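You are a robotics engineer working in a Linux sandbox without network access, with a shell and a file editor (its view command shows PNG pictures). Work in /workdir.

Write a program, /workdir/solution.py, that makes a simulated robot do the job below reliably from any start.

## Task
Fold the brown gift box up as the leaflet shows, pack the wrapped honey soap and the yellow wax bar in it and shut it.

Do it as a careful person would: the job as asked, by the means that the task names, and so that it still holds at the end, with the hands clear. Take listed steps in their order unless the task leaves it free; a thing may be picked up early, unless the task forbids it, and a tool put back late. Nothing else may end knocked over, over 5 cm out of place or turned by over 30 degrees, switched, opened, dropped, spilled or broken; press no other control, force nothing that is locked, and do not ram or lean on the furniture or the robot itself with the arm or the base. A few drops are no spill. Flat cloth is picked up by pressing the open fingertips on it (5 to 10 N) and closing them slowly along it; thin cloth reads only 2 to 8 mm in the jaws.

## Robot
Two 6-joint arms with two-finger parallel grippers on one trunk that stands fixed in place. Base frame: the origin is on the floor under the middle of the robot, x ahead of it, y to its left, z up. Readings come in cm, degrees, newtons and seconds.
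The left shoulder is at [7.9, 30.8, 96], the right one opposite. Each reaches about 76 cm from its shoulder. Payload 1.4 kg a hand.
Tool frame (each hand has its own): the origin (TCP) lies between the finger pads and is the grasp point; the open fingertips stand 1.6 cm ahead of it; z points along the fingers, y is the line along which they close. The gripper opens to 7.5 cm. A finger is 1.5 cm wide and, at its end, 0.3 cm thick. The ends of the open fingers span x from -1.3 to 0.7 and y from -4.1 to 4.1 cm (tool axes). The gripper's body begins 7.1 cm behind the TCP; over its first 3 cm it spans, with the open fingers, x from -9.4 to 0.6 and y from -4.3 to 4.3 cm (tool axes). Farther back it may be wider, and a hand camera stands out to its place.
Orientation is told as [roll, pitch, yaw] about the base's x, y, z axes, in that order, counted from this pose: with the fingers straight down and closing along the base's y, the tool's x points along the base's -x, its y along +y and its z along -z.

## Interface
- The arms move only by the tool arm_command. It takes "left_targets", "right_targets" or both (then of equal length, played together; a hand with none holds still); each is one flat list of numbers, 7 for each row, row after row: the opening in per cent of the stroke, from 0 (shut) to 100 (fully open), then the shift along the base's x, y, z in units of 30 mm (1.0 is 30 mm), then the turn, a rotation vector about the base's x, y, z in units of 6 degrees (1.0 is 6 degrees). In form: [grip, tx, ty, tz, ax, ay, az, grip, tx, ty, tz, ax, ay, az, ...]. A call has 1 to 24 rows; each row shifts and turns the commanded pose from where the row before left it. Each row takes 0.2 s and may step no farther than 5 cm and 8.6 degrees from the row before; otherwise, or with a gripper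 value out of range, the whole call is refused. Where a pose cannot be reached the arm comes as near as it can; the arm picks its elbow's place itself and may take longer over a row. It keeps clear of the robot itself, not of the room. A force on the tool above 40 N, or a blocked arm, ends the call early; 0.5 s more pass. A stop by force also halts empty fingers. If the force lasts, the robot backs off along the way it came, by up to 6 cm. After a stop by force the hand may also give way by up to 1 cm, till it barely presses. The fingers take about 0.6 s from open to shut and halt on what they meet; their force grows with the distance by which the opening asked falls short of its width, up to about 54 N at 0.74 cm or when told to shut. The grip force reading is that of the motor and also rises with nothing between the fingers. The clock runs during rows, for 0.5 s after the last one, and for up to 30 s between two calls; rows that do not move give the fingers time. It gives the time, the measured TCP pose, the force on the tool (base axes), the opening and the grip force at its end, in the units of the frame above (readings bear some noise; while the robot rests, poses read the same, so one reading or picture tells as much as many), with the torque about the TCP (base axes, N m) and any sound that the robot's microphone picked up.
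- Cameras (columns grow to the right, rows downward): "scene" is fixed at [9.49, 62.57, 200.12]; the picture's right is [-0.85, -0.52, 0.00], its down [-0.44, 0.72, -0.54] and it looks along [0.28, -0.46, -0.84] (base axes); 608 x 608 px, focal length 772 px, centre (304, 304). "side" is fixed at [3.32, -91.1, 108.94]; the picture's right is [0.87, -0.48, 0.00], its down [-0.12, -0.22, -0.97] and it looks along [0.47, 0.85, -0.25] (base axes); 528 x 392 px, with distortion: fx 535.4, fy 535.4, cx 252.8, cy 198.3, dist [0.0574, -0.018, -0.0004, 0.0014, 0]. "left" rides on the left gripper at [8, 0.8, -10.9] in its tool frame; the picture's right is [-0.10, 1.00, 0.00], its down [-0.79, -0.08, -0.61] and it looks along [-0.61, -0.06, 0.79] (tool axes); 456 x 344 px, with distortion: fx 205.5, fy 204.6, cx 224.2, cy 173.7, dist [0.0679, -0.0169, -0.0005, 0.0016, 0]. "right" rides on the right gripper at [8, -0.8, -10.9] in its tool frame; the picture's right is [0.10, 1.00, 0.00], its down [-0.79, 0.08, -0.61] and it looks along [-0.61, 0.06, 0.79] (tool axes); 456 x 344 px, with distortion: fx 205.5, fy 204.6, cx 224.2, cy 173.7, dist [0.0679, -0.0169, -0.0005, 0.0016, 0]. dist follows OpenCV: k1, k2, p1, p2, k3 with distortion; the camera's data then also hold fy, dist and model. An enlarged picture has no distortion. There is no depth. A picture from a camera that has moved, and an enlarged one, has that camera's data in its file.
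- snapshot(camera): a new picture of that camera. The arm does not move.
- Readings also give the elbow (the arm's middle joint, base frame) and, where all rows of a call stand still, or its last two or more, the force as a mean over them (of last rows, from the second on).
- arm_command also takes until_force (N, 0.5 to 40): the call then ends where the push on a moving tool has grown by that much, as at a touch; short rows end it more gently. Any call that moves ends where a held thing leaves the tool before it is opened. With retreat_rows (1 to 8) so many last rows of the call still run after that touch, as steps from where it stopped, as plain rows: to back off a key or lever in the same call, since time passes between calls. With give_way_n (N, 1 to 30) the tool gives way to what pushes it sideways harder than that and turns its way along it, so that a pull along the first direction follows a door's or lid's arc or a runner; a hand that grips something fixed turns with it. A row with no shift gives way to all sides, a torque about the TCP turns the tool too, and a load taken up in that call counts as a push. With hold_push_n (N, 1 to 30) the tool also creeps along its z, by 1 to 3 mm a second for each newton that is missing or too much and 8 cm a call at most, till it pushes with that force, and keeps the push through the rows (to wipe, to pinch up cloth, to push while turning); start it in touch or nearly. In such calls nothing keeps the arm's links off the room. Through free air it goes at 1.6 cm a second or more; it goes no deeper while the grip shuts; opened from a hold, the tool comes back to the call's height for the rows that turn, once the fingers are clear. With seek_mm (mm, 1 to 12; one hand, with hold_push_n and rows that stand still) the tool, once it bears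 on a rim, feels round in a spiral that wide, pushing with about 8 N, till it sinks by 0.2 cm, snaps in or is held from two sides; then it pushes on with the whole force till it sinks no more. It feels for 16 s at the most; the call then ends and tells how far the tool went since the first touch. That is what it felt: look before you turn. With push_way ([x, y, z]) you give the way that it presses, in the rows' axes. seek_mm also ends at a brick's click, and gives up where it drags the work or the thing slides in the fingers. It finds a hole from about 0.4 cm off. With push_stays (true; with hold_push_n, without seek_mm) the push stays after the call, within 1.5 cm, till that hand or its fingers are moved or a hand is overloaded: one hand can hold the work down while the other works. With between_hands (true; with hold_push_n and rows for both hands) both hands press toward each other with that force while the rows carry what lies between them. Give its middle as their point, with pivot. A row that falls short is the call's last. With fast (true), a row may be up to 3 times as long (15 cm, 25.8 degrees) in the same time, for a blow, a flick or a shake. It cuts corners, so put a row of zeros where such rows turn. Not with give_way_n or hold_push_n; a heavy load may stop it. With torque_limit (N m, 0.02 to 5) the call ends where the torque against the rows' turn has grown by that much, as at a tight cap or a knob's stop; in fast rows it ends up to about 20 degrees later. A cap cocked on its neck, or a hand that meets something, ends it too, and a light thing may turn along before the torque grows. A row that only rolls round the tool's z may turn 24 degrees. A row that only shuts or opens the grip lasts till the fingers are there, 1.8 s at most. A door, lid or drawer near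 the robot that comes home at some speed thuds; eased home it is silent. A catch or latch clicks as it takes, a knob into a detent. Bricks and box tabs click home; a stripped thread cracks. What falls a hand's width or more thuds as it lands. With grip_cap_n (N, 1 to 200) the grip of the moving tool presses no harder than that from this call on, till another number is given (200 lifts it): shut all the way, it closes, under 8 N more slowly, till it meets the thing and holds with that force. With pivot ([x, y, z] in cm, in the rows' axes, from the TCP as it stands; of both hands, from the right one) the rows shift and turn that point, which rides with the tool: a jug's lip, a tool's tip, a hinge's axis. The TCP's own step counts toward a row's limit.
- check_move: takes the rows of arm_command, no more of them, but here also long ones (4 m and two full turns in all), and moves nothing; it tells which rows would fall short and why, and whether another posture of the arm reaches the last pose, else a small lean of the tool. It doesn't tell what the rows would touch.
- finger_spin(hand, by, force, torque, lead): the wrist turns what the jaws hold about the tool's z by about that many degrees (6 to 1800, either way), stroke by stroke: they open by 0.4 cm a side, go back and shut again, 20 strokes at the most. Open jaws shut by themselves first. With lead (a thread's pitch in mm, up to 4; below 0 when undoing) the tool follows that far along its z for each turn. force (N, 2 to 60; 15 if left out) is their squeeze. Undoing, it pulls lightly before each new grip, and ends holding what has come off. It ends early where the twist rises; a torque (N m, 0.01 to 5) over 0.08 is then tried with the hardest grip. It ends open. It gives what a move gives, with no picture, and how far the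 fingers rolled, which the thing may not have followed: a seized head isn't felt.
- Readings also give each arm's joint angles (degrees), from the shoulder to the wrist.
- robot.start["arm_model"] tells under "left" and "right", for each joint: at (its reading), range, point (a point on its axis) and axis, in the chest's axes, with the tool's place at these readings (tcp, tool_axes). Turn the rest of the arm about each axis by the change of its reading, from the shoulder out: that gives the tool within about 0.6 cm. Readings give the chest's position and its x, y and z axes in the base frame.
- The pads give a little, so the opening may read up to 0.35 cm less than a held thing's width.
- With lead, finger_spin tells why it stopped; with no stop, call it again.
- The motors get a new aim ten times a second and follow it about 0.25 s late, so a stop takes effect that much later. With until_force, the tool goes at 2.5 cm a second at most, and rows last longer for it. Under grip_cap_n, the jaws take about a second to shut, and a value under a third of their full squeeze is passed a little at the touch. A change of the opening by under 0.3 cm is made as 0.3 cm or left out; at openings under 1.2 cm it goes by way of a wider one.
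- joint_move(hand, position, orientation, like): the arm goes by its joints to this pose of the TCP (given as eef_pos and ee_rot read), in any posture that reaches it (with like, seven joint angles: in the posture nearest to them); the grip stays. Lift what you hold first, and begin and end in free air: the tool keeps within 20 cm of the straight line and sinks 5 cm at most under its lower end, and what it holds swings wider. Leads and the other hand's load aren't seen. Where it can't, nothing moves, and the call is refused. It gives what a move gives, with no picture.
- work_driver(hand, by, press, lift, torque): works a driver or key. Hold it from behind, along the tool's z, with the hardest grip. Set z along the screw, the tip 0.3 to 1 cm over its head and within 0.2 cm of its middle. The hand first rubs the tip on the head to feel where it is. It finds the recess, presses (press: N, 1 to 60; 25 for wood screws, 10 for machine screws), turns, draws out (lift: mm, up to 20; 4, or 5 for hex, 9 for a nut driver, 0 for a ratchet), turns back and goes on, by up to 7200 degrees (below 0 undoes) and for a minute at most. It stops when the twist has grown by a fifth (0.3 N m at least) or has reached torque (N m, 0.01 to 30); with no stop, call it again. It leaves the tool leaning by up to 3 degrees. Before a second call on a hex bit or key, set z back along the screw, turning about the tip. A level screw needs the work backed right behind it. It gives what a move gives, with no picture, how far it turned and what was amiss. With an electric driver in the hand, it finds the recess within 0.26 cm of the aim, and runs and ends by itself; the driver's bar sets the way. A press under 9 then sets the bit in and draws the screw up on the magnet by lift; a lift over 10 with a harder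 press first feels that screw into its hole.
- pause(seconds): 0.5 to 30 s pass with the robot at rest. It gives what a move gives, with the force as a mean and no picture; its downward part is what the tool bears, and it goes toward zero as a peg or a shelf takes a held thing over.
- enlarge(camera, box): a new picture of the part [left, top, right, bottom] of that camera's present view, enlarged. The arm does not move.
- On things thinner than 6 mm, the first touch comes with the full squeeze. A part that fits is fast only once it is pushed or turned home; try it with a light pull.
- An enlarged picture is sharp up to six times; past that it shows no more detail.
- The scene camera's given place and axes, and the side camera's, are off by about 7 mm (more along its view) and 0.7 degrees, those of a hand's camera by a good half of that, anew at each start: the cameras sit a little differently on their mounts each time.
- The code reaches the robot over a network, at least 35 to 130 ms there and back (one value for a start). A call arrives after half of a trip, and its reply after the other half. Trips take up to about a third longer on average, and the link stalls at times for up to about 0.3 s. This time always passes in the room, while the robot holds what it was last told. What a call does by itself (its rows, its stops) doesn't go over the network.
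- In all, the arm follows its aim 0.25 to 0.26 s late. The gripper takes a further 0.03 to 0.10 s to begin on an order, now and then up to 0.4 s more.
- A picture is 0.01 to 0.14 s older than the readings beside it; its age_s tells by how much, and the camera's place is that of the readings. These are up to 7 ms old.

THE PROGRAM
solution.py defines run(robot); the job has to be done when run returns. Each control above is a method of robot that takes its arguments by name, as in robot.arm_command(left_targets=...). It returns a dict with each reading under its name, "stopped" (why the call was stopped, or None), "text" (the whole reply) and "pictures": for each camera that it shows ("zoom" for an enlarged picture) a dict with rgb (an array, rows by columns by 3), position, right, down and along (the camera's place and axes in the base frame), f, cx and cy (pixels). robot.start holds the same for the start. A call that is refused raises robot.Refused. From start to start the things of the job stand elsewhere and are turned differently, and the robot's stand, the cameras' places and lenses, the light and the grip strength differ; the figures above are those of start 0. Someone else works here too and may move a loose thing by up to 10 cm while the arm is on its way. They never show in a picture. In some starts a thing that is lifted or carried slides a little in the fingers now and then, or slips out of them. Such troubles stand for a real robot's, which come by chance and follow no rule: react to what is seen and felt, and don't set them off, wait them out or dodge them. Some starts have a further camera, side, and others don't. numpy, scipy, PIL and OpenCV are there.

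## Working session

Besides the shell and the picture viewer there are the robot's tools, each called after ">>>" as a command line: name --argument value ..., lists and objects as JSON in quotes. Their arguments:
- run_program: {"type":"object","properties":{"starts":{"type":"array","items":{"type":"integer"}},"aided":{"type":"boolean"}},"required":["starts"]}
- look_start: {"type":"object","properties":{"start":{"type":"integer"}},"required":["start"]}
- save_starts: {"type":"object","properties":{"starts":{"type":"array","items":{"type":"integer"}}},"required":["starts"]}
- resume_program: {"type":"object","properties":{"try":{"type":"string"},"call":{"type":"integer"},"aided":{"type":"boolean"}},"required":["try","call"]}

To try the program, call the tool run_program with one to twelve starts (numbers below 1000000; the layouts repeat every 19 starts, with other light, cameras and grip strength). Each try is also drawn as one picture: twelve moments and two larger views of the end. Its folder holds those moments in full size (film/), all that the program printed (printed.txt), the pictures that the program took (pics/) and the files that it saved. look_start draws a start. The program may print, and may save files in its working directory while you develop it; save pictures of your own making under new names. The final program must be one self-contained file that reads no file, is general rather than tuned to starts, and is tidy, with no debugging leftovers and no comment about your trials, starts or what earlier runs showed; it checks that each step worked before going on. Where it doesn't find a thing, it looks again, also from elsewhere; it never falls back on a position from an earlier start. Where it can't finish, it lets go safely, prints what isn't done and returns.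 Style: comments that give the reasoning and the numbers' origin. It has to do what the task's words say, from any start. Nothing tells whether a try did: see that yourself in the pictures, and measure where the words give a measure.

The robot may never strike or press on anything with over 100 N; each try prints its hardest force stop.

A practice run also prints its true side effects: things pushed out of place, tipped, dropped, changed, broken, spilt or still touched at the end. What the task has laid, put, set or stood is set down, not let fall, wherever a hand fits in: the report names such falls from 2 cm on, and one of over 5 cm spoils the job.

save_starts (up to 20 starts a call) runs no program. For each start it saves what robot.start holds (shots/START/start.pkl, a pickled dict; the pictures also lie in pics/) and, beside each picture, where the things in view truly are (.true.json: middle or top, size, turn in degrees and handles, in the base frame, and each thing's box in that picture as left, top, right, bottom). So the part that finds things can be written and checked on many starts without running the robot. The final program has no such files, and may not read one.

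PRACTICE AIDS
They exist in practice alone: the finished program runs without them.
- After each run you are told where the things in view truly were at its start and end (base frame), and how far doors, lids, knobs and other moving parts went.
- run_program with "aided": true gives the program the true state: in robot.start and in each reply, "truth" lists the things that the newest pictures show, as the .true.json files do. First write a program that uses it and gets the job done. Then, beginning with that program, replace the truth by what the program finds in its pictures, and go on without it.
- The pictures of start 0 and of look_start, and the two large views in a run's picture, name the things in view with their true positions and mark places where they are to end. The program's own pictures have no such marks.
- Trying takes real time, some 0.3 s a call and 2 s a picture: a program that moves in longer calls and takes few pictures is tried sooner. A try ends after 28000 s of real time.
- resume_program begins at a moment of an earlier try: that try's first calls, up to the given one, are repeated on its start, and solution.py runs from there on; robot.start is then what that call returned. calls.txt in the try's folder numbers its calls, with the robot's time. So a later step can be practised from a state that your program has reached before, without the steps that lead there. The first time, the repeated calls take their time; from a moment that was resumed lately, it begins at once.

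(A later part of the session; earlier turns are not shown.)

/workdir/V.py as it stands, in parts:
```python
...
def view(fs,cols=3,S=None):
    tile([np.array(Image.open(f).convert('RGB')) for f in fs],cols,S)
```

>>> run_program --starts '[1000,1001,1002,1003,1004,1005,1006,1007,1008,1009]'

```text
start 1000: the program ran to its end; ended at 883 s after 755 calls; force stops 0; side effects: none; picture: runs/126_start1000/film.png
truly, at the start (base frame, cm): brown gift box middle [36.1, 12.3, 74.1], turned 79.0 degrees; wrapped honey soap middle [51.8, 46.3, 75.0], turned 100.0 degrees; brown gift box inside top [35.7, 12.4, 74.3], turned 79.0 degrees; yellow wax bar middle [45.2, -20.5, 74.8], turned 93.0 degrees; brown gift box left inner wall middle [32.3, -6.7, 74.1], turned to 0.0 degrees (shut 90.0, open 0.0); brown gift box left wall top middle [33.0, -3.3, 74.1], turned to 0.0 degrees (shut 90.0, open 0.0); brown gift box left back ear middle [25.6, 2.8, 74.1], turned to 0.0 degrees (shut 90.0, open 0.0); brown gift box left outer wall middle [33.7, 0.1, 74.1], turned to -0.0 degrees (shut 90.0, open 0.0); brown gift box left lid wing middle [17.4, 5.3, 74.1], turned to 0.0 degrees (shut 90.0, open 0.0); brown gift box left front ear middle [42.1, -0.5, 74.1], turned to -0.0 degrees (shut 90.0, open 0.0); brown gift box back wall middle [27.7, 14.0, 74.1], turned to -0.0 degrees (shut 90.0, open 0.0); brown gift box lid middle [19.5, 15.6, 74.1], turned to -0.0 degrees (shut 90.0, open 0.0); brown gift box front wall middle [44.5, 10.7, 74.1], turned to 0.0 degrees (shut 90.0, open 0.0); brown gift box tuck flap middle [11.6, 17.2, 74.1], turned to -0.0 degrees (shut 90.0, open 0.0); brown gift box right back ear middle [30.1, 25.1, 74.1],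 turned to 0.0 degrees (shut 90.0, open 0.0); brown gift box right lid wing middle [21.5, 26.0, 74.1], turned to 0.0 degrees (shut 90.0, open 0.0)
truly, at the end (base frame, cm): brown gift box middle [36.1, 12.3, 74.1], turned 79.0 degrees; wrapped honey soap middle [51.8, 46.3, 75.0], turned 100.0 degrees; brown gift box inside top [35.7, 12.4, 74.3], turned 79.0 degrees; yellow wax bar middle [38.8, -15.5, 75.7], turned 69.0 degrees; brown gift box right inner wall middle [39.9, 31.4, 74.1], turned to 0.0 degrees (shut 90.0, open 0.0); brown gift box right wall top middle [39.2, 28.0, 74.1], turned to 0.0 degrees (shut 90.0, open 0.0); brown gift box right back ear middle [30.1, 25.1, 74.1], turned to 0.0 degrees (shut 90.0, open 0.0); brown gift box right outer wall middle [38.6, 24.6, 74.1], turned to -0.0 degrees (shut 90.0, open 0.0); brown gift box right lid wing middle [21.5, 26.0, 74.1], turned to 0.0 degrees (shut 90.0, open 0.0); brown gift box right front ear middle [46.6, 21.9, 74.1], turned to -0.0 degrees (shut 90.0, open 0.0); brown gift box back wall middle [27.7, 14.0, 74.1], turned to -0.0 degrees (shut 90.0, open 0.0); brown gift box lid middle [19.5, 15.6, 74.1], turned to -0.0 degrees (shut 90.0, open 0.0); brown gift box front wall middle [44.5, 10.7, 74.1], turned to 0.0 degrees (shut 90.0, open 0.0); brown gift box tuck flap middle [11.6, 17.2, 74.1], turned to -0.0 degrees (shut 90.0, open 0.0); brown gift box left inner wall middle [32.3, -6.7, 74.1], turned to 0.0 degrees (shut 90.0, open 0.0); brown gift box left wall top middle [33.0, -3.3, 74.1], turned to 0.0 degrees (shut 90.0, open 0.0)
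truly, parts that move: brown gift box left inner wall turns from 90 (shut) to 0 (open) degrees: 0 at the start, 0 to 0 on the way, 0 at the end; brown gift box left wall top turns from 90 (shut) to 0 (open) degrees: 0 at the start, 0 to 0 on the way, 0 at the end; brown gift box left back ear turns from 90 (shut) to 0 (open) degrees: 0 at the start, 0 to 0 on the way, 0 at the end; brown gift box left outer wall turns from 90 (shut) to 0 (open) degrees: -0 at the start, -0 to -0 on the way, -0 at the end; brown gift box left lid wing turns from 90 (shut) to 0 (open) degrees: 0 at the start, 0 to 0 on the way, 0 at the end; brown gift box left front ear turns from 90 (shut) to 0 (open) degrees: -0 at the start, -0 to -0 on the way, -0 at the end; brown gift box back wall turns from 90 (shut) to 0 (open) degrees: -0 at the start, -0 to -0 on the way, -0 at the end; brown gift box lid turns from 90 (shut) to 0 (open) degrees: -0 at the start, -0 to -0 on the way, -0 at the end
Trying to lay the blank out: the wax bar could not be gripped.
Trying to lay the blank out: the wax bar could not be gripped.
Trying to lay the blank out: the wax bar could not be gripped.
Trying to lay the blank out: the wax bar could not be gripped.
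Trying to lay the blank out: the wax bar could not be gripped.
Trying to lay the blank out: the wax bar could not be gripped.
Trying to lay the blank out: the wax bar could not be gripped.
Not done: could not lay the blank out; the steps after that were left undone.

start 1001: the program ran to its end; ended at 1082 s after 619 calls; force stops 0; side effects: none; picture: runs/126_start1001/film.png
truly, at the start (base frame, cm): brown gift box middle [44.0, 3.5, 74.1], turned -138.0 degrees; wrapped honey soap middle [61.5, 36.3, 75.0], turned -55.0 degrees; brown gift box inside top [44.2, 3.2, 74.3], turned -138.0 degrees; yellow wax bar middle [34.6, -28.5, 74.8], turned 78.0 degrees; brown gift box right inner wall middle [29.6, -9.5, 74.1], turned to 0.0 degrees (shut 90.0, open 0.0); brown gift box right wall top middle [32.1, -7.2, 74.1], turned to 0.0 degrees (shut 90.0, open 0.0); brown gift box right outer wall middle [34.7, -4.9, 74.1], turned to -0.0 degrees (shut 90.0, open 0.0); brown gift box right back ear middle [41.2, -10.3, 74.1], turned to 0.0 degrees (shut 90.0, open 0.0); brown gift box right front ear middle [29.9, 2.1, 74.1], turned to -0.0 degrees (shut 90.0, open 0.0); brown gift box right lid wing middle [47.6, -16.1, 74.1], turned to 0.0 degrees (shut 90.0, open 0.0); brown gift box back wall middle [49.7, -2.8, 74.1], turned to -0.0 degrees (shut 90.0, open 0.0); brown gift box front wall middle [38.2, 9.8, 74.1], turned to 0.0 degrees (shut 90.0, open 0.0); brown gift box lid middle [55.4, -9.0, 74.1], turned to -0.0 degrees (shut 90.0, open 0.0); brown gift box tuck flap middle [60.8, -14.9, 74.1], turned to -0.0 degrees (shut 90.0, open 0.0); brown gift box left back ear middle [58.0, 5.0, 74.1], turned to 0.0 degrees (shut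 90.0, open 0.0); brown gift box left outer wall middle [53.2, 12.0, 74.1], turned to -0.0 degrees (shut 90.0, open 0.0)
truly, at the end (base frame, cm): brown gift box middle [38.2, 0.3, 74.1], turned -90.0 degrees; wrapped honey soap middle [39.0, 3.1, 75.3], turned 1.0 degrees; brown gift box inside top [38.6, 0.3, 74.3], turned -90.0 degrees; yellow wax bar middle [39.0, -3.1, 75.1], turned -1.0 degrees; brown gift box left wall top middle [38.2, 9.3, 80.5], turned to 82.2 degrees (shut 90.0, open 0.0); brown gift box right wall top middle [38.2, -8.7, 80.5], turned to 82.1 degrees (shut 90.0, open 0.0); brown gift box left outer wall middle [38.2, 9.6, 77.3], turned to 89.6 degrees (shut 90.0, open 0.0); brown gift box left front ear middle [35.1, 9.3, 77.2], turned to 89.5 degrees (shut 90.0, open 0.0); brown gift box right outer wall middle [38.2, -9.1, 77.3], turned to 89.6 degrees (shut 90.0, open 0.0); brown gift box left inner wall middle [38.2, 8.9, 77.4], turned to 97.1 degrees (shut 90.0, open 0.0); brown gift box right front ear middle [35.2, -8.7, 77.2], turned to 89.5 degrees (shut 90.0, open 0.0); brown gift box left back ear middle [41.1, 9.3, 77.1], turned to 89.5 degrees (shut 90.0, open 0.0); brown gift box right inner wall middle [38.2, -8.3, 77.4], turned to 97.2 degrees (shut 90.0, open 0.0); brown gift box left lid wing middle [38.3, 8.0, 78.0], turned to 102.5 degrees (shut 90.0, open 0.0); brown gift box right back ear middle [41.2, -8.7, 77.1], turned to 89.5 degrees (shut 90.0, open 0.0); brown gift box right lid wing middle [38.3, -7.4, 78.0], turned to 102.7 degrees (shut 90.0, open 0.0)
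truly, parts that move: brown gift box right inner wall turns from 90 (shut) to 0 (open) degrees: 0 at the start, -0.1 to 111.6 on the way, 97.2 at the end; brown gift box right wall top turns from 90 (shut) to 0 (open) degrees: 0 at the start, -0.1 to 99 on the way, 82.1 at the end; brown gift box right outer wall turns from 90 (shut) to 0 (open) degrees: -0 at the start, -0.1 to 90.4 on the way, 89.6 at the end; brown gift box right back ear turns from 90 (shut) to 0 (open) degrees: 0 at the start, -18.7 to 141.9 on the way, 89.5 at the end; brown gift box right front ear turns from 90 (shut) to 0 (open) degrees: -0 at the start, -8.3 to 147.9 on the way, 89.5 at the end; brown gift box right lid wing turns from 90 (shut) to 0 (open) degrees: 0 at the start, 0 to 171.8 on the way, 102.7 at the end; brown gift box back wall turns from 90 (shut) to 0 (open) degrees: -0 at the start, -0.1 to 143.1 on the way, 91.1 at the end; brown gift box front wall turns from 90 (shut) to 0 (open) degrees: 0 at the start, 0 to 138.9 on the way, 89.3 at the end
The box is folded, packed and shut.

start 1002: the program ran to its end; ended at 1130 s after 638 calls; force stops 0; side effects: none; picture: runs/126_start1002/film.png
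truly, at the start (base frame, cm): brown gift box middle [45.1, 11.7, 74.1], turned 143.0 degrees; wrapped honey soap middle [39.2, 34.0, 75.0], turned -14.0 degrees; brown gift box inside top [44.9, 11.4, 74.3], turned 143.0 degrees; yellow wax bar middle [34.3, -22.4, 74.8], turned 87.0 degrees; brown gift box right wall top middle [32.4, 21.4, 74.1], turned to 0.0 degrees (shut 90.0, open 0.0); brown gift box tuck flap middle [30.0, -8.2, 74.1], turned to -0.0 degrees (shut 90.0, open 0.0); brown gift box right inner wall middle [29.7, 23.5, 74.1], turned to 0.0 degrees (shut 90.0, open 0.0); brown gift box right outer wall middle [35.2, 19.3, 74.1], turned to -0.0 degrees (shut 90.0, open 0.0); brown gift box lid middle [34.9, -1.8, 74.1], turned to -0.0 degrees (shut 90.0, open 0.0); brown gift box right front ear middle [41.2, 25.3, 74.1], turned to -0.0 degrees (shut 90.0, open 0.0); brown gift box left lid wing middle [43.2, -8.2, 74.1], turned to 0.0 degrees (shut 90.0, open 0.0); brown gift box right back ear middle [31.0, 11.9, 74.1], turned to 0.0 degrees (shut 90.0, open 0.0); brown gift box right lid wing middle [26.5, 4.6, 74.1], turned to 0.0 degrees (shut 90.0, open 0.0); brown gift box back wall middle [39.9, 4.9, 74.1], turned to -0.0 degrees (shut 90.0, open 0.0); brown gift box left back ear middle [49.1, -1.9, 74.1], turned to 0.0 degrees (shut 90.0, open 0.0); brown gift box front wall middle [50.3, 18.5, 74.1], turned to 0.0 degrees (shut 90.0, open 0.0)
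truly, at the end (base frame, cm): brown gift box middle [37.8, 1.5, 74.1], turned -89.0 degrees; wrapped honey soap middle [38.1, 4.1, 75.3], turned 1.0 degrees; brown gift box inside top [38.2, 1.5, 74.3], turned -89.0 degrees; yellow wax bar middle [38.4, -2.1, 75.1], turned 2.0 degrees; brown gift box left wall top middle [37.6, 10.5, 80.5], turned to 80.7 degrees (shut 90.0, open 0.0); brown gift box left outer wall middle [37.5, 10.8, 77.3], turned to 89.6 degrees (shut 90.0, open 0.0); brown gift box right wall top middle [38.0, -7.5, 80.5], turned to 80.8 degrees (shut 90.0, open 0.0); brown gift box left front ear middle [34.5, 10.4, 77.2], turned to 89.5 degrees (shut 90.0, open 0.0); brown gift box left inner wall middle [37.6, 10.1, 77.5], turned to 98.6 degrees (shut 90.0, open 0.0); brown gift box left back ear middle [40.5, 10.6, 77.1], turned to 89.5 degrees (shut 90.0, open 0.0); brown gift box left lid wing middle [37.7, 9.1, 78.0], turned to 103.1 degrees (shut 90.0, open 0.0); brown gift box right outer wall middle [38.0, -7.9, 77.3], turned to 89.6 degrees (shut 90.0, open 0.0); brown gift box right front ear middle [34.9, -7.6, 77.2], turned to 89.5 degrees (shut 90.0, open 0.0); brown gift box right inner wall middle [38.0, -7.2, 77.5], turned to 98.5 degrees (shut 90.0, open 0.0); brown gift box right back ear middle [40.9, -7.5, 77.1], turned to 89.5 degrees (shut 90.0, open 0.0); brown gift box right lid wing middle [38.1, -6.3, 77.9], turned to 101.2 degrees (shut 90.0, open 0.0)
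truly, parts that move: brown gift box right wall top turns from 90 (shut) to 0 (open) degrees: 0 at the start, -0.1 to 98.9 on the way, 80.8 at the end; brown gift box tuck flap turns from 90 (shut) to 0 (open) degrees: -0 at the start, -0 to 115.2 on the way, 88.2 at the end; brown gift box right inner wall turns from 90 (shut) to 0 (open) degrees: 0 at the start, 0 to 112.6 on the way, 98.5 at the end; brown gift box right outer wall turns from 90 (shut) to 0 (open) degrees: -0 at the start, -0.1 to 90.4 on the way, 89.6 at the end; brown gift box lid turns from 90 (shut) to 0 (open) degrees: -0 at the start, -6 to 91.4 on the way, 91.4 at the end; brown gift box right front ear turns from 90 (shut) to 0 (open) degrees: -0 at the start, -8.6 to 146.9 on the way, 89.5 at the end; brown gift box left lid wing turns from 90 (shut) to 0 (open) degrees: 0 at the start, 0 to 172 on the way, 103.1 at the end; brown gift box right back ear turns from 90 (shut) to 0 (open) degrees: 0 at the start, -22.6 to 142.3 on the way, 89.5 at the end
The box is folded, packed and shut.

start 1003: the program ran to its end; ended at 1022 s after 596 calls; force stops 0; side effects: none; picture: runs/126_start1003/film.png
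truly, at the start (base frame, cm): brown gift box middle [33.4, -0.6, 74.1], turned -14.0 degrees; wrapped honey soap middle [45.7, 46.3, 75.0], turned 114.0 degrees; brown gift box inside top [33.5, -0.2, 74.3], turned -14.0 degrees; yellow wax bar middle [31.9, -22.1, 74.8], turned -24.0 degrees; brown gift box lid middle [37.3, 15.9, 74.1], turned to -0.0 degrees (shut 90.0, open 0.0); brown gift box tuck flap middle [39.2, 23.7, 74.1], turned to -0.0 degrees (shut 90.0, open 0.0); brown gift box left lid wing middle [27.1, 18.3, 74.1], turned to 0.0 degrees (shut 90.0, open 0.0); brown gift box back wall middle [35.4, 7.7, 74.1], turned to -0.0 degrees (shut 90.0, open 0.0); brown gift box left back ear middle [24.3, 10.2, 74.1], turned to 0.0 degrees (shut 90.0, open 0.0); brown gift box right lid wing middle [47.6, 13.4, 74.1], turned to 0.0 degrees (shut 90.0, open 0.0); brown gift box front wall middle [31.4, -8.9, 74.1], turned to 0.0 degrees (shut 90.0, open 0.0); brown gift box left front ear middle [20.3, -6.1, 74.1], turned to -0.0 degrees (shut 90.0, open 0.0); brown gift box left outer wall middle [21.2, 2.3, 74.1], turned to -0.0 degrees (shut 90.0, open 0.0); brown gift box left wall top middle [17.8, 3.1, 74.1], turned to -0.0 degrees (shut 90.0, open 0.0); brown gift box right back ear middle [46.4, 4.9, 74.1], turned to 0.0 degrees (shut 90.0, open 0.0); brown gift box left inner wall middle [14.5, 3.9, 74.1], turned to -0.0 degrees (shut 90.0, open 0.0)
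truly, at the end (base frame, cm): brown gift box middle [38.4, 0.2, 74.1], turned -91.0 degrees; wrapped honey soap middle [39.2, 3.0, 75.3], turned 180.0 degrees; brown gift box inside top [38.8, 0.2, 74.3], turned -91.0 degrees; yellow wax bar middle [38.8, -3.3, 75.1], turned 0.0 degrees; brown gift box left wall top middle [38.5, 9.3, 80.5], turned to 82.5 degrees (shut 90.0, open 0.0); brown gift box right wall top middle [38.3, -8.8, 80.5], turned to 84.0 degrees (shut 90.0, open 0.0); brown gift box left outer wall middle [38.5, 9.6, 77.3], turned to 89.6 degrees (shut 90.0, open 0.0); brown gift box left front ear middle [35.4, 9.3, 77.2], turned to 89.5 degrees (shut 90.0, open 0.0); brown gift box right outer wall middle [38.3, -9.1, 77.3], turned to 89.6 degrees (shut 90.0, open 0.0); brown gift box right front ear middle [35.2, -8.7, 77.2], turned to 89.5 degrees (shut 90.0, open 0.0); brown gift box left inner wall middle [38.5, 8.9, 77.4], turned to 96.8 degrees (shut 90.0, open 0.0); brown gift box right inner wall middle [38.3, -8.4, 77.4], turned to 95.3 degrees (shut 90.0, open 0.0); brown gift box left back ear middle [41.4, 9.2, 77.1], turned to 89.5 degrees (shut 90.0, open 0.0); brown gift box left lid wing middle [38.6, 8.0, 77.9], turned to 101.0 degrees (shut 90.0, open 0.0); brown gift box right back ear middle [41.2, -8.8, 77.1], turned to 89.5 degrees (shut 90.0, open 0.0); brown gift box right lid wing middle [38.4, -7.5, 77.9], turned to 101.3 degrees (shut 90.0, open 0.0)
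truly, parts that move: brown gift box lid turns from 90 (shut) to 0 (open) degrees: -0 at the start, -4.7 to 91.4 on the way, 91.4 at the end; brown gift box tuck flap turns from 90 (shut) to 0 (open) degrees: -0 at the start, -0 to 115.2 on the way, 88.2 at the end; brown gift box left lid wing turns from 90 (shut) to 0 (open) degrees: 0 at the start, 0 to 169 on the way, 101 at the end; brown gift box back wall turns from 90 (shut) to 0 (open) degrees: -0 at the start, -0 to 145.6 on the way, 91.1 at the end; brown gift box left back ear turns from 90 (shut) to 0 (open) degrees: 0 at the start, -25.6 to 143.1 on the way, 89.5 at the end; brown gift box right lid wing turns from 90 (shut) to 0 (open) degrees: 0 at the start, 0 to 169.4 on the way, 101.3 at the end; brown gift box front wall turns from 90 (shut) to 0 (open) degrees: 0 at the start, 0 to 139.9 on the way, 89.2 at the end; brown gift box left front ear turns from 90 (shut) to 0 (open) degrees: -0 at the start, -10.3 to 146.9 on the way, 89.5 at the end
The box is folded, packed and shut.

start 1004: the program ran to its end; ended at 1084 s after 645 calls; force stops 0; side effects: none; picture: runs/126_start1004/film.png
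truly, at the start (base frame, cm): brown gift box middle [42.6, -4.9, 74.1], turned -51.0 degrees; wrapped honey soap middle [24.4, 34.5, 75.0], turned -150.0 degrees; brown gift box inside top [42.9, -4.6, 74.3], turned -51.0 degrees; yellow wax bar middle [35.3, -30.1, 74.8], turned 12.0 degrees; brown gift box left wall top middle [32.6, 7.6, 74.1], turned to 0.0 degrees (shut 90.0, open 0.0); brown gift box left inner wall middle [30.4, 10.2, 74.1], turned to 0.0 degrees (shut 90.0, open 0.0); brown gift box left outer wall middle [34.8, 4.9, 74.1], turned to -0.0 degrees (shut 90.0, open 0.0); brown gift box left back ear middle [42.0, 9.2, 74.1], turned to 0.0 degrees (shut 90.0, open 0.0); brown gift box left front ear middle [28.9, -1.3, 74.1], turned to -0.0 degrees (shut 90.0, open 0.0); brown gift box left lid wing middle [49.2, 13.9, 74.1], turned to 0.0 degrees (shut 90.0, open 0.0); brown gift box back wall middle [49.3, 0.5, 74.1], turned to -0.0 degrees (shut 90.0, open 0.0); brown gift box front wall middle [36.0, -10.2, 74.1], turned to 0.0 degrees (shut 90.0, open 0.0); brown gift box lid middle [55.8, 5.7, 74.1], turned to -0.0 degrees (shut 90.0, open 0.0); brown gift box tuck flap middle [62.1, 10.8, 74.1], turned to -0.0 degrees (shut 90.0, open 0.0); brown gift box right back ear middle [56.3, -8.5, 74.1], turned to 0.0 degrees (shut 90.0, open 0.0); brown gift box right outer wall middle [50.4, -14.6, 74.1], turned to -0.0 degrees (shut 90.0, open 0.0)
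truly, at the end (base frame, cm): brown gift box middle [38.3, 1.0, 74.1], turned -89.0 degrees; wrapped honey soap middle [39.0, 3.8, 75.3], turned -179.0 degrees; brown gift box inside top [38.7, 1.0, 74.3], turned -89.0 degrees; yellow wax bar middle [39.0, -2.4, 75.1], turned 1.0 degrees; brown gift box left wall top middle [38.2, 10.0, 80.5], turned to 81.7 degrees (shut 90.0, open 0.0); brown gift box left outer wall middle [38.2, 10.3, 77.3], turned to 89.6 degrees (shut 90.0, open 0.0); brown gift box left front ear middle [35.1, 10.0, 77.2], turned to 89.5 degrees (shut 90.0, open 0.0); brown gift box right wall top middle [38.4, -8.0, 80.5], turned to 81.4 degrees (shut 90.0, open 0.0); brown gift box left inner wall middle [38.2, 9.6, 77.5], turned to 97.6 degrees (shut 90.0, open 0.0); brown gift box left back ear middle [41.1, 10.0, 77.1], turned to 89.5 degrees (shut 90.0, open 0.0); brown gift box left lid wing middle [38.3, 8.7, 78.0], turned to 102.7 degrees (shut 90.0, open 0.0); brown gift box right outer wall middle [38.4, -8.4, 77.3], turned to 89.6 degrees (shut 90.0, open 0.0); brown gift box right front ear middle [35.4, -8.1, 77.2], turned to 89.5 degrees (shut 90.0, open 0.0); brown gift box right inner wall middle [38.4, -7.6, 77.5], turned to 97.9 degrees (shut 90.0, open 0.0); brown gift box right back ear middle [41.4, -8.0, 77.1], turned to 89.5 degrees (shut 90.0, open 0.0); brown gift box right lid wing middle [38.5, -6.7, 77.9], turned to 101.9 degrees (shut 90.0, open 0.0)
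truly, parts that move: brown gift box left wall top turns from 90 (shut) to 0 (open) degrees: 0 at the start, -0.1 to 99.3 on the way, 81.7 at the end; brown gift box left inner wall turns from 90 (shut) to 0 (open) degrees: 0 at the start, 0 to 111.4 on the way, 97.6 at the end; brown gift box left outer wall turns from 90 (shut) to 0 (open) degrees: -0 at the start, -0 to 90.4 on the way, 89.6 at the end; brown gift box left back ear turns from 90 (shut) to 0 (open) degrees: 0 at the start, -21.7 to 138.8 on the way, 89.5 at the end; brown gift box left front ear turns from 90 (shut) to 0 (open) degrees: -0 at the start, -8.6 to 146.1 on the way, 89.5 at the end; brown gift box left lid wing turns from 90 (shut) to 0 (open) degrees: 0 at the start, 0 to 171.8 on the way, 102.7 at the end; brown gift box back wall turns from 90 (shut) to 0 (open) degrees: -0 at the start, -0.1 to 144.3 on the way, 91.1 at the end; brown gift box front wall turns from 90 (shut) to 0 (open) degrees: 0 at the start, 0 to 139.1 on the way, 89.3 at the end
The box is folded, packed and shut.

start 1005: the program ran to its end; ended at 1056 s after 622 calls; force stops 0; side effects: none; picture: runs/126_start1005/film.png
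truly, at the start (base frame, cm): brown gift box middle [42.2, -5.4, 74.1], turned -156.0 degrees; wrapped honey soap middle [45.5, 31.0, 75.0], turned 53.0 degrees; brown gift box inside top [42.4, -5.7, 74.3], turned -156.0 degrees; yellow wax bar middle [37.3, -38.2, 74.8], turned -165.0 degrees; brown gift box right wall top middle [27.7, -12.0, 74.1], turned to -0.0 degrees (shut 90.0, open 0.0); brown gift box right outer wall middle [30.8, -10.5, 74.1], turned to -0.0 degrees (shut 90.0, open 0.0); brown gift box right inner wall middle [24.5, -13.4, 74.1], turned to -0.0 degrees (shut 90.0, open 0.0); brown gift box right back ear middle [35.3, -17.7, 74.1], turned to 0.0 degrees (shut 90.0, open 0.0); brown gift box right front ear middle [28.4, -2.4, 74.1], turned to -0.0 degrees (shut 90.0, open 0.0); brown gift box right lid wing middle [39.6, -25.2, 74.1], turned to 0.0 degrees (shut 90.0, open 0.0); brown gift box back wall middle [45.8, -13.2, 74.1], turned to -0.0 degrees (shut 90.0, open 0.0); brown gift box front wall middle [38.7, 2.4, 74.1], turned to 0.0 degrees (shut 90.0, open 0.0); brown gift box lid middle [49.2, -20.8, 74.1], turned to -0.0 degrees (shut 90.0, open 0.0); brown gift box tuck flap middle [52.5, -28.1, 74.1], turned to -0.0 degrees (shut 90.0, open 0.0); brown gift box left back ear middle [56.1, -8.3, 74.1], turned to 0.0 degrees (shut 90.0, open 0.0); brown gift box left outer wall middle [53.6, -0.2, 74.1], turned to -0.0 degrees (shut 90.0, open 0.0)
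truly, at the end (base frame, cm): brown gift box middle [38.9, -0.2, 74.1], turned -92.0 degrees; wrapped honey soap middle [40.1, 2.1, 75.3], turned -3.0 degrees; brown gift box inside top [39.3, -0.2, 74.3], turned -92.0 degrees; yellow wax bar middle [39.5, -3.7, 75.1], turned 175.0 degrees; brown gift box left wall top middle [39.2, 8.8, 80.5], turned to 81.1 degrees (shut 90.0, open 0.0); brown gift box right wall top middle [38.6, -9.2, 80.5], turned to 82.0 degrees (shut 90.0, open 0.0); brown gift box left front ear middle [36.1, 8.9, 77.2], turned to 89.5 degrees (shut 90.0, open 0.0); brown gift box left outer wall middle [39.2, 9.1, 77.3], turned to 89.6 degrees (shut 90.0, open 0.0); brown gift box left inner wall middle [39.1, 8.4, 77.5], turned to 98.2 degrees (shut 90.0, open 0.0); brown gift box right outer wall middle [38.6, -9.6, 77.3], turned to 89.6 degrees (shut 90.0, open 0.0); brown gift box right front ear middle [35.5, -9.1, 77.2], turned to 89.5 degrees (shut 90.0, open 0.0); brown gift box left back ear middle [42.1, 8.7, 77.1], turned to 89.5 degrees (shut 90.0, open 0.0); brown gift box left lid wing middle [39.2, 7.5, 77.9], turned to 101.7 degrees (shut 90.0, open 0.0); brown gift box right inner wall middle [38.6, -8.8, 77.4], turned to 97.3 degrees (shut 90.0, open 0.0); brown gift box right back ear middle [41.5, -9.3, 77.1], turned to 89.5 degrees (shut 90.0, open 0.0); brown gift box right lid wing middle [38.7, -7.9, 77.9], turned to 101.7 degrees (shut 90.0, open 0.0)
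truly, parts that move: brown gift box right wall top turns from 90 (shut) to 0 (open) degrees: -0 at the start, -0.1 to 99 on the way, 82 at the end; brown gift box right outer wall turns from 90 (shut) to 0 (open) degrees: -0 at the start, -0.7 to 90.4 on the way, 89.6 at the end; brown gift box right inner wall turns from 90 (shut) to 0 (open) degrees: -0 at the start, -0 to 111.7 on the way, 97.3 at the end; brown gift box right back ear turns from 90 (shut) to 0 (open) degrees: 0 at the start, -23.2 to 140.9 on the way, 89.5 at the end; brown gift box right front ear turns from 90 (shut) to 0 (open) degrees: -0 at the start, -8.5 to 148.2 on the way, 89.5 at the end; brown gift box right lid wing turns from 90 (shut) to 0 (open) degrees: 0 at the start, 0 to 169.6 on the way, 101.7 at the end; brown gift box back wall turns from 90 (shut) to 0 (open) degrees: -0 at the start, -0.1 to 144.8 on the way, 91.2 at the end; brown gift box front wall turns from 90 (shut) to 0 (open) degrees: 0 at the start, 0 to 139 on the way, 89.2 at the end
The box is folded, packed and shut.

start 1006: the program ran to its end; ended at 1086 s after 639 calls; force stops 0; side effects: none; picture: runs/126_start1006/film.png
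truly, at the start (base frame, cm): brown gift box middle [31.5, 3.9, 74.1], turned -142.0 degrees; wrapped honey soap middle [26.1, 34.9, 75.0], turned -174.0 degrees; brown gift box inside top [31.7, 3.6, 74.3], turned -142.0 degrees; yellow wax bar middle [26.7, -25.9, 74.8], turned 35.0 degrees; brown gift box right back ear middle [27.6, -9.7, 74.1], turned to 0.0 degrees (shut 90.0, open 0.0); brown gift box right outer wall middle [21.6, -3.7, 74.1], turned to -0.0 degrees (shut 90.0, open 0.0); brown gift box right wall top middle [18.8, -5.9, 74.1], turned to 0.0 degrees (shut 90.0, open 0.0); brown gift box left front ear middle [35.4, 17.5, 74.1], turned to -0.0 degrees (shut 90.0, open 0.0); brown gift box front wall middle [26.3, 10.6, 74.1], turned to 0.0 degrees (shut 90.0, open 0.0); brown gift box right inner wall middle [16.1, -8.0, 74.1], turned to 0.0 degrees (shut 90.0, open 0.0); brown gift box back wall middle [36.7, -2.9, 74.1], turned to -0.0 degrees (shut 90.0, open 0.0); brown gift box right lid wing middle [33.5, -16.0, 74.1], turned to 0.0 degrees (shut 90.0, open 0.0); brown gift box right front ear middle [17.3, 3.6, 74.1], turned to -0.0 degrees (shut 90.0, open 0.0); brown gift box left outer wall middle [41.4, 11.5, 74.1], turned to -0.0 degrees (shut 90.0, open 0.0); brown gift box lid middle [41.8, -9.5, 74.1], turned to -0.0 degrees (shut 90.0, open 0.0); brown gift box left wall top middle [44.1, 13.6, 74.1], turned to 0.0 degrees (shut 90.0, open 0.0)
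truly, at the end (base frame, cm): brown gift box middle [36.9, 0.6, 74.1], turned -90.0 degrees; wrapped honey soap middle [37.9, 3.4, 75.3], turned 180.0 degrees; brown gift box inside top [37.3, 0.6, 74.3], turned -90.0 degrees; yellow wax bar middle [37.7, -2.8, 75.1], turned 0.0 degrees; brown gift box left wall top middle [36.8, 9.6, 80.5], turned to 83.3 degrees (shut 90.0, open 0.0); brown gift box left outer wall middle [36.8, 10.0, 77.3], turned to 89.6 degrees (shut 90.0, open 0.0); brown gift box right wall top middle [37.0, -8.4, 80.5], turned to 82.2 degrees (shut 90.0, open 0.0); brown gift box left front ear middle [33.8, 9.6, 77.2], turned to 89.5 degrees (shut 90.0, open 0.0); brown gift box left inner wall middle [36.8, 9.3, 77.4], turned to 96.0 degrees (shut 90.0, open 0.0); brown gift box left back ear middle [39.8, 9.7, 77.1], turned to 89.5 degrees (shut 90.0, open 0.0); brown gift box left lid wing middle [37.0, 8.4, 77.9], turned to 100.5 degrees (shut 90.0, open 0.0); brown gift box right outer wall middle [37.0, -8.7, 77.3], turned to 89.6 degrees (shut 90.0, open 0.0); brown gift box right front ear middle [33.9, -8.4, 77.2], turned to 89.5 degrees (shut 90.0, open 0.0); brown gift box right inner wall middle [37.0, -8.0, 77.4], turned to 97.1 degrees (shut 90.0, open 0.0); brown gift box right back ear middle [39.9, -8.4, 77.1], turned to 89.5 degrees (shut 90.0, open 0.0); brown gift box right lid wing middle [37.1, -7.1, 78.0], turned to 102.0 degrees (shut 90.0, open 0.0)
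truly, parts that move: brown gift box right back ear turns from 90 (shut) to 0 (open) degrees: 0 at the start, -23.2 to 141.1 on the way, 89.5 at the end; brown gift box right outer wall turns from 90 (shut) to 0 (open) degrees: -0 at the start, -0 to 90.4 on the way, 89.6 at the end; brown gift box right wall top turns from 90 (shut) to 0 (open) degrees: 0 at the start, 0 to 99.1 on the way, 82.2 at the end; brown gift box left front ear turns from 90 (shut) to 0 (open) degrees: -0 at the start, -10.3 to 147.7 on the way, 89.5 at the end; brown gift box front wall turns from 90 (shut) to 0 (open) degrees: 0 at the start, 0 to 139.9 on the way, 89.3 at the end; brown gift box right inner wall turns from 90 (shut) to 0 (open) degrees: 0 at the start, 0 to 110.1 on the way, 97.1 at the end; brown gift box back wall turns from 90 (shut) to 0 (open) degrees: -0 at the start, -0 to 144.8 on the way, 91.1 at the end; brown gift box right lid wing turns from 90 (shut) to 0 (open) degrees: 0 at the start, 0 to 170.8 on the way, 102 at the end
The box is folded, packed and shut.

start 1007: the program ran to its end; ended at 1138 s after 635 calls; force stops 0; side effects: none; picture: runs/126_start1007/film.png
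truly, at the start (base frame, cm): brown gift box middle [43.5, -10.7, 74.1], turned -52.0 degrees; wrapped honey soap middle [69.2, 17.1, 75.0], turned -170.0 degrees; brown gift box inside top [43.8, -10.4, 74.3], turned -52.0 degrees; yellow wax bar middle [55.1, -43.3, 74.8], turned -160.0 degrees; brown gift box left inner wall middle [31.7, 4.7, 74.1], turned to 0.0 degrees (shut 90.0, open 0.0); brown gift box right front ear middle [43.8, -24.8, 74.1], turned to -0.0 degrees (shut 90.0, open 0.0)
truly, at the end (base frame, cm): brown gift box middle [36.2, 0.7, 74.1], turned -90.0 degrees; wrapped honey soap middle [37.3, 3.3, 75.3], turned 180.0 degrees; yellow wax bar middle [36.7, -2.8, 75.1], turned -179.0 degrees; brown gift box left wall top middle [36.2, 9.8, 80.5], turned to 83.1 degrees (shut 90.0, open 0.0); brown gift box right wall top middle [36.3, -8.3, 80.5], turned to 81.9 degrees (shut 90.0, open 0.0); brown gift box left outer wall middle [36.2, 10.1, 77.3], turned to 89.6 degrees (shut 90.0, open 0.0); brown gift box left front ear middle [33.1, 9.7, 77.2], turned to 89.5 degrees (shut 90.0, open 0.0); brown gift box left inner wall middle [36.2, 9.4, 77.4], turned to 96.2 degrees (shut 90.0, open 0.0); brown gift box left back ear middle [39.1, 9.8, 77.1], turned to 89.5 degrees (shut 90.0, open 0.0); brown gift box left lid wing middle [36.3, 8.6, 77.9], turned to 98.4 degrees (shut 90.0, open 0.0); brown gift box right outer wall middle [36.3, -8.6, 77.3], turned to 89.6 degrees (shut 90.0, open 0.0); brown gift box right front ear middle [33.2, -8.3, 77.2], turned to 89.5 degrees (shut 90.0, open 0.0); brown gift box right inner wall middle [36.3, -7.9, 77.4], turned to 97.3 degrees (shut 90.0, open 0.0); brown gift box right back ear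 middle [39.2, -8.3, 77.1], turned to 89.5 degrees (shut 90.0, open 0.0); brown gift box right lid wing middle [36.4, -7.0, 77.9], turned to 101.0 degrees (shut 90.0, open 0.0); brown gift box lid middle [36.3, 0.7, 80.2], turned to 91.4 degrees (shut 90.0, open 0.0)
truly, parts that move: brown gift box left inner wall turns from 90 (shut) to 0 (open) degrees: 0 at the start, 0 to 101.2 on the way, 96.2 at the end; brown gift box right front ear turns from 90 (shut) to 0 (open) degrees: -0 at the start, -8 to 145.7 on the way, 89.5 at the end; brown gift box left lid wing turns from 90 (shut) to 0 (open) degrees: 0 at the start, 0 to 164.2 on the way, 98.4 at the end; brown gift box left back ear turns from 90 (shut) to 0 (open) degrees: 0 at the start, -23.4 to 139.5 on the way, 89.5 at the end; brown gift box left wall top turns from 90 (shut) to 0 (open) degrees: 0 at the start, -0.1 to 99.3 on the way, 83.1 at the end; brown gift box left outer wall turns from 90 (shut) to 0 (open) degrees: -0 at the start, -0.5 to 90.4 on the way, 89.6 at the end; brown gift box front wall turns from 90 (shut) to 0 (open) degrees: 0 at the start, 0 to 138.8 on the way, 89.2 at the end; brown gift box right wall top turns from 90 (shut) to 0 (open) degrees: 0 at the start, 0 to 98.8 on the way, 81.9 at the end
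The box is folded, packed and shut.

start 1008: the program ran to its end; ended at 1116 s after 648 calls; force stops 0; side effects: none; picture: runs/126_start1008/film.png
truly, at the start (base frame, cm): brown gift box middle [35.6, -8.9, 74.1], turned -98.0 degrees; wrapped honey soap middle [48.4, 18.2, 75.0], turned 131.0 degrees; brown gift box inside top [36.0, -9.0, 74.3], turned -98.0 degrees; yellow wax bar middle [48.1, -35.0, 74.8], turned -161.0 degrees; brown gift box left front ear middle [28.8, 3.5, 74.1], turned to -0.0 degrees (shut 90.0, open 0.0); brown gift box left outer wall middle [37.3, 3.5, 74.1], turned to -0.0 degrees (shut 90.0, open 0.0); brown gift box left wall top middle [37.7, 6.9, 74.1], turned to 0.0 degrees (shut 90.0, open 0.0); brown gift box front wall middle [27.1, -7.8, 74.1], turned to 0.0 degrees (shut 90.0, open 0.0); brown gift box left inner wall middle [38.2, 10.3, 74.1], turned to 0.0 degrees (shut 90.0, open 0.0); brown gift box left back ear middle [45.4, 1.2, 74.1], turned to 0.0 degrees (shut 90.0, open 0.0); brown gift box back wall middle [44.1, -10.1, 74.1], turned to -0.0 degrees (shut 90.0, open 0.0); brown gift box right front ear middle [25.7, -19.1, 74.1], turned to -0.0 degrees (shut 90.0, open 0.0); brown gift box right inner wall middle [33.0, -28.2, 74.1], turned to 0.0 degrees (shut 90.0, open 0.0); brown gift box right outer wall middle [33.9, -21.3, 74.1], turned to -0.0 degrees (shut 90.0, open 0.0); brown gift box right wall top middle [33.4, -24.8, 74.1], turned to 0.0 degrees (shut 90.0, open 0.0); brown gift box left lid wing middle [53.8, -0.8, 74.1], turned to 0.0 degrees (shut 90.0, open 0.0)
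truly, at the end (base frame, cm): brown gift box middle [36.6, 0.6, 74.1], turned -90.0 degrees; wrapped honey soap middle [37.6, 3.3, 75.3], turned 179.0 degrees; brown gift box inside top [37.0, 0.6, 74.3], turned -90.0 degrees; yellow wax bar middle [37.4, -3.1, 75.1], turned -180.0 degrees; brown gift box left wall top middle [36.6, 9.6, 80.5], turned to 81.4 degrees (shut 90.0, open 0.0); brown gift box right wall top middle [36.5, -8.4, 80.5], turned to 82.5 degrees (shut 90.0, open 0.0); brown gift box left outer wall middle [36.6, 10.0, 77.3], turned to 89.6 degrees (shut 90.0, open 0.0); brown gift box left front ear middle [33.6, 9.6, 77.2], turned to 89.5 degrees (shut 90.0, open 0.0); brown gift box left inner wall middle [36.6, 9.2, 77.5], turned to 97.9 degrees (shut 90.0, open 0.0); brown gift box left back ear middle [39.6, 9.6, 77.1], turned to 89.5 degrees (shut 90.0, open 0.0); brown gift box left lid wing middle [36.7, 8.5, 77.9], turned to 97.5 degrees (shut 90.0, open 0.0); brown gift box right outer wall middle [36.5, -8.8, 77.3], turned to 89.6 degrees (shut 90.0, open 0.0); brown gift box right front ear middle [33.5, -8.4, 77.2], turned to 89.5 degrees (shut 90.0, open 0.0); brown gift box right inner wall middle [36.5, -8.0, 77.4], turned to 96.8 degrees (shut 90.0, open 0.0); brown gift box right back ear middle [39.5, -8.4, 77.1], turned to 89.5 degrees (shut 90.0, open 0.0); brown gift box right lid wing middle [36.7, -7.1, 77.9], turned to 101.4 degrees (shut 90.0, open 0.0)
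truly, parts that move: brown gift box left front ear turns from 90 (shut) to 0 (open) degrees: -0 at the start, -8.3 to 147.7 on the way, 89.5 at the end; brown gift box left outer wall turns from 90 (shut) to 0 (open) degrees: -0 at the start, -0 to 90.4 on the way, 89.6 at the end; brown gift box left wall top turns from 90 (shut) to 0 (open) degrees: 0 at the start, -0.1 to 99.2 on the way, 81.4 at the end; brown gift box front wall turns from 90 (shut) to 0 (open) degrees: 0 at the start, 0 to 138.9 on the way, 89.3 at the end; brown gift box left inner wall turns from 90 (shut) to 0 (open) degrees: 0 at the start, 0 to 111.3 on the way, 97.9 at the end; brown gift box left back ear turns from 90 (shut) to 0 (open) degrees: 0 at the start, -22.8 to 140.6 on the way, 89.5 at the end; brown gift box back wall turns from 90 (shut) to 0 (open) degrees: -0 at the start, -0.1 to 144.6 on the way, 91.1 at the end; brown gift box right front ear turns from 90 (shut) to 0 (open) degrees: -0 at the start, -8.3 to 150 on the way, 89.5 at the end
The box is folded, packed and shut.

start 1009: the program ran to its end; ended at 1098 s after 652 calls; force stops 0; side effects: none; picture: runs/126_start1009/film.png
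truly, at the start (base frame, cm): brown gift box middle [37.4, -2.8, 74.1], turned -103.0 degrees; wrapped honey soap middle [39.5, 24.8, 75.0], turned -9.0 degrees; brown gift box inside top [37.8, -2.9, 74.3], turned -103.0 degrees; yellow wax bar middle [48.8, -34.9, 74.8], turned 13.0 degrees; brown gift box left front ear middle [31.7, 10.2, 74.1], turned to -0.0 degrees (shut 90.0, open 0.0); brown gift box left outer wall middle [40.2, 9.4, 74.1], turned to -0.0 degrees (shut 90.0, open 0.0); brown gift box left wall top middle [40.9, 12.8, 74.1], turned to 0.0 degrees (shut 90.0, open 0.0); brown gift box left inner wall middle [41.7, 16.2, 74.1], turned to 0.0 degrees (shut 90.0, open 0.0); brown gift box front wall middle [29.1, -0.9, 74.1], turned to 0.0 degrees (shut 90.0, open 0.0); brown gift box left back ear middle [48.1, 6.5, 74.1], turned to 0.0 degrees (shut 90.0, open 0.0); brown gift box back wall middle [45.8, -4.7, 74.1], turned to -0.0 degrees (shut 90.0, open 0.0); brown gift box right front ear middle [26.7, -12.0, 74.1], turned to -0.0 degrees (shut 90.0, open 0.0); brown gift box left lid wing middle [56.3, 3.8, 74.1], turned to 0.0 degrees (shut 90.0, open 0.0); brown gift box right outer wall middle [34.7, -15.0, 74.1], turned to -0.0 degrees (shut 90.0, open 0.0); brown gift box lid middle [54.0, -6.5, 74.1], turned to -0.0 degrees (shut 90.0, open 0.0); brown gift box right back ear middle [43.1, -15.7, 74.1], turned to 0.0 degrees (shut 90.0, open 0.0)
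truly, at the end (base frame, cm): brown gift box middle [37.3, 0.2, 74.1], turned -91.0 degrees; wrapped honey soap middle [38.0, 3.0, 75.3], turned -2.0 degrees; brown gift box inside top [37.7, 0.2, 74.3], turned -91.0 degrees; yellow wax bar middle [37.8, -3.1, 75.1], turned -2.0 degrees; brown gift box left wall top middle [37.5, 9.2, 80.5], turned to 83.7 degrees (shut 90.0, open 0.0); brown gift box right wall top middle [37.1, -8.8, 80.5], turned to 81.9 degrees (shut 90.0, open 0.0); brown gift box left outer wall middle [37.6, 9.6, 77.3], turned to 89.6 degrees (shut 90.0, open 0.0); brown gift box left front ear middle [34.5, 9.3, 77.2], turned to 89.5 degrees (shut 90.0, open 0.0); brown gift box left inner wall middle [37.5, 8.9, 77.4], turned to 95.6 degrees (shut 90.0, open 0.0); brown gift box left back ear middle [40.5, 9.2, 77.1], turned to 89.5 degrees (shut 90.0, open 0.0); brown gift box left lid wing middle [37.6, 8.0, 77.9], turned to 99.4 degrees (shut 90.0, open 0.0); brown gift box right outer wall middle [37.1, -9.1, 77.3], turned to 89.6 degrees (shut 90.0, open 0.0); brown gift box right front ear middle [34.0, -8.7, 77.2], turned to 89.5 degrees (shut 90.0, open 0.0); brown gift box right inner wall middle [37.1, -8.4, 77.4], turned to 97.4 degrees (shut 90.0, open 0.0); brown gift box right back ear middle [40.0, -8.9, 77.1], turned to 89.5 degrees (shut 90.0, open 0.0); brown gift box right lid wing middle [37.2, -7.5, 77.9], turned to 101.1 degrees (shut 90.0, open 0.0)
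truly, parts that move: brown gift box left front ear turns from 90 (shut) to 0 (open) degrees: -0 at the start, -5 to 146 on the way, 89.5 at the end; brown gift box left outer wall turns from 90 (shut) to 0 (open) degrees: -0 at the start, -0 to 90.4 on the way, 89.6 at the end; brown gift box left wall top turns from 90 (shut) to 0 (open) degrees: 0 at the start, -0.1 to 99.1 on the way, 83.7 at the end; brown gift box left inner wall turns from 90 (shut) to 0 (open) degrees: 0 at the start, 0 to 99.5 on the way, 95.6 at the end; brown gift box front wall turns from 90 (shut) to 0 (open) degrees: 0 at the start, 0 to 137.3 on the way, 89.3 at the end; brown gift box left back ear turns from 90 (shut) to 0 (open) degrees: 0 at the start, -21.1 to 140.4 on the way, 89.5 at the end; brown gift box back wall turns from 90 (shut) to 0 (open) degrees: -0 at the start, -0.1 to 144 on the way, 91.1 at the end; brown gift box right front ear turns from 90 (shut) to 0 (open) degrees: -0 at the start, -5 to 147.4 on the way, 89.5 at the end
The box is folded, packed and shut.
```

View /workdir/runs/126_start1000/film.png

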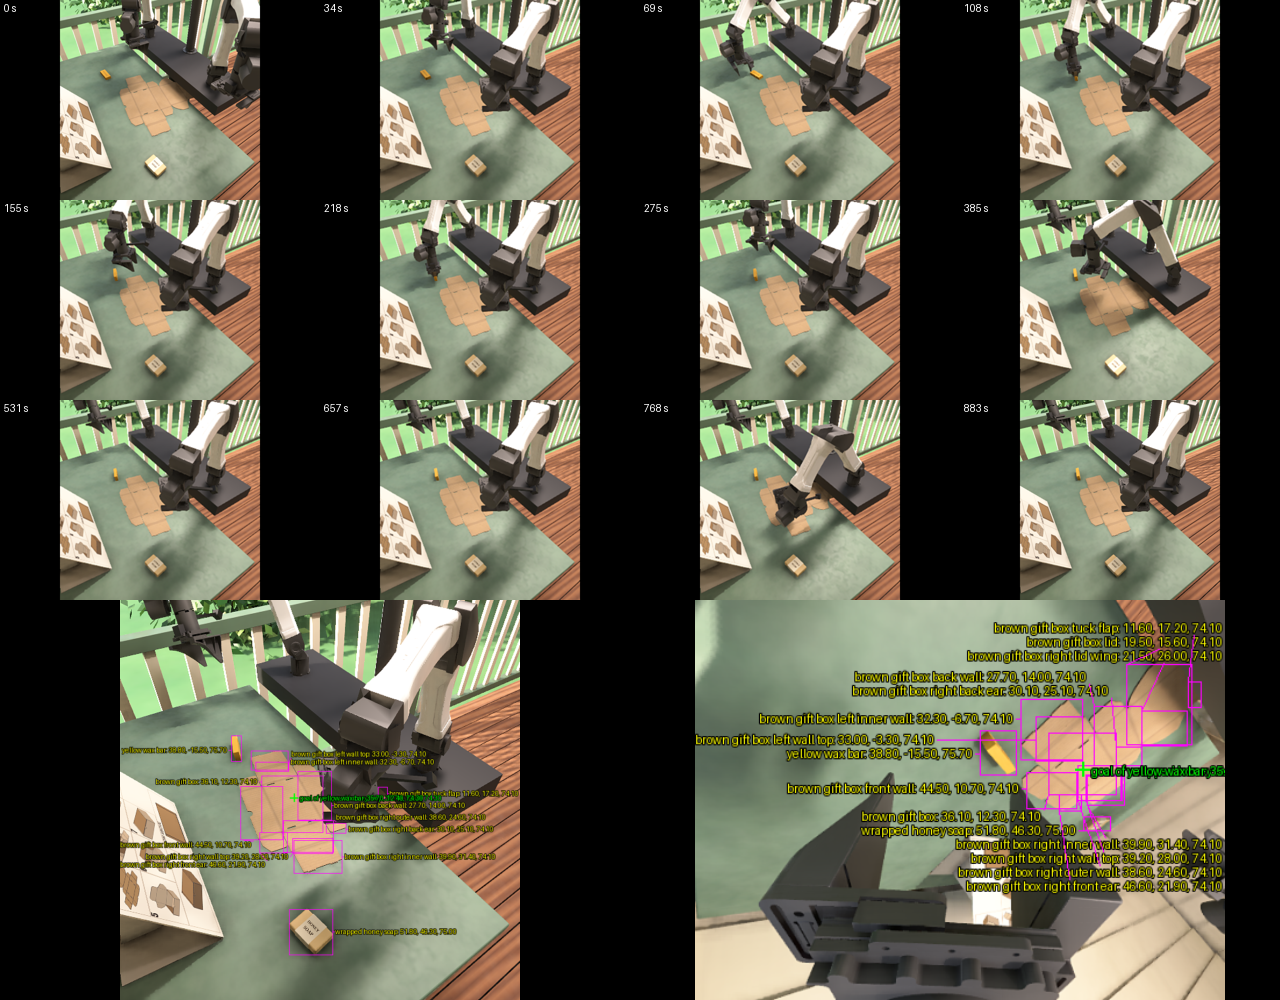

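```bash
cd /workdir; sed -n 48,110p runs/126_start1000/calls.txt | cut -c1-170; ls runs/126_start1000/pics | grep png | sed -n 24,40p | tr '\n' ' '
```

```text
48 56.0 s arm_command
49 56.0 s enlarge
50 58.7 s arm_command
51 58.8 s enlarge
52 59.9 s check_move
53 60.0 s check_move
54 63.8 s arm_command
55 63.9 s enlarge
56 64.9 s arm_command
57 66.1 s arm_command
58 66.9 s arm_command
59 68.3 s arm_command
60 69.1 s arm_command
61 74.5 s arm_command
62 75.7 s arm_command
63 77.3 s arm_command
64 77.3 s enlarge
65 77.5 s check_move
66 82.6 s arm_command
67 82.6 s enlarge
68 82.8 s check_move
69 83.8 s arm_command
70 83.9 s enlarge
71 85.0 s arm_command
72 86.2 s arm_command
73 87.0 s arm_command
74 88.4 s arm_command
75 93.2 s arm_command
76 94.0 s arm_command
77 95.2 s arm_command
78 96.8 s arm_command
79 96.9 s enlarge
80 97.1 s check_move
81 98.1 s arm_command
82 98.2 s enlarge
83 99.3 s arm_command
84 100.5 s arm_command
85 101.3 s arm_command
86 102.7 s arm_command
87 103.4 s arm_command
88 108.0 s arm_command
89 108.8 s arm_command
90 110.0 s arm_command
91 111.6 s arm_command
92 111.7 s enlarge
93 112.8 s arm_command
94 113.6 s arm_command
95 114.6 s arm_command
96 117.6 s arm_command
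97 119.8 s arm_command
98 120.6 s arm_command
99 121.4 s arm_command
100 121.5 s enlarge
101 123.7 s arm_command
102 123.8 s enlarge
103 125.8 s arm_command
104 125.9 s enlarge
105 127.7 s arm_command
106 127.8 s enlarge
107 129.8 s arm_command
108 129.9 s enlarge
109 131.9 s arm_command
110 132.0 s enlarge
049_zoom.png 051_zoom.png 053_zoom.png 056_zoom.png 058_zoom.png 061_zoom.png 066_zoom.png 077_zoom.png 081_zoom.png 084_zoom.png 095_zoom.png 098_zoom.png 110_zoom.png 120_zoom.png 122_zoom.png 124_zoom.png 126_zoom.png 
```

```bash
cd /workdir && python3 - <<'EOF'
from V import *
d='runs/126_start1000/pics/'
view([d+'%03d_zoom.png'%n for n in (56,58,61,66,77,81,84,95,98)],3,456)
EOF
ls runs/126_start1000/ runs/126_start1000/pics | head -100 | tr '\n' ' '
```

```text
runs/126_start1000/: calls.txt film film.png pics printed.txt solution.py  runs/126_start1000/pics: 000_left.json 000_left.png 000_right.json 000_right.png 000_scene.json 000_scene.png 000_side.json 000_side.png 004_zoom.json 004_zoom.png 006_zoom.json 006_zoom.png 008_zoom.json 008_zoom.png 011_zoom.json 011_zoom.png 013_zoom.json 013_zoom.png 015_zoom.json 015_zoom.png 018_zoom.json 018_zoom.png 020_zoom.json 020_zoom.png 022_zoom.json 022_zoom.png 025_zoom.json 025_zoom.png 027_zoom.json 027_zoom.png 029_zoom.json 029_zoom.png 032_zoom.json 032_zoom.png 035_zoom.json 035_zoom.png 037_zoom.json 037_zoom.png 039_zoom.json 039_zoom.png 042_zoom.json 042_zoom.png 044_zoom.json 044_zoom.png 046_zoom.json 046_zoom.png 049_zoom.json 049_zoom.png 051_zoom.json 051_zoom.png 053_zoom.json 053_zoom.png 056_zoom.json 056_zoom.png 058_zoom.json 058_zoom.png 061_zoom.json 061_zoom.png 066_zoom.json 066_zoom.png 077_zoom.json 077_zoom.png 081_zoom.json 081_zoom.png 084_zoom.json 084_zoom.png 095_zoom.json 095_zoom.png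 098_zoom.json 098_zoom.png 110_zoom.json 110_zoom.png 120_zoom.json 120_zoom.png 122_zoom.json 122_zoom.png 124_zoom.json 124_zoom.png 126_zoom.json 126_zoom.png 129_zoom.json 129_zoom.png 131_zoom.json 131_zoom.png 133_zoom.json 133_zoom.png 136_zoom.json 136_zoom.png 138_zoom.json 138_zoom.png 140_zoom.json 
```

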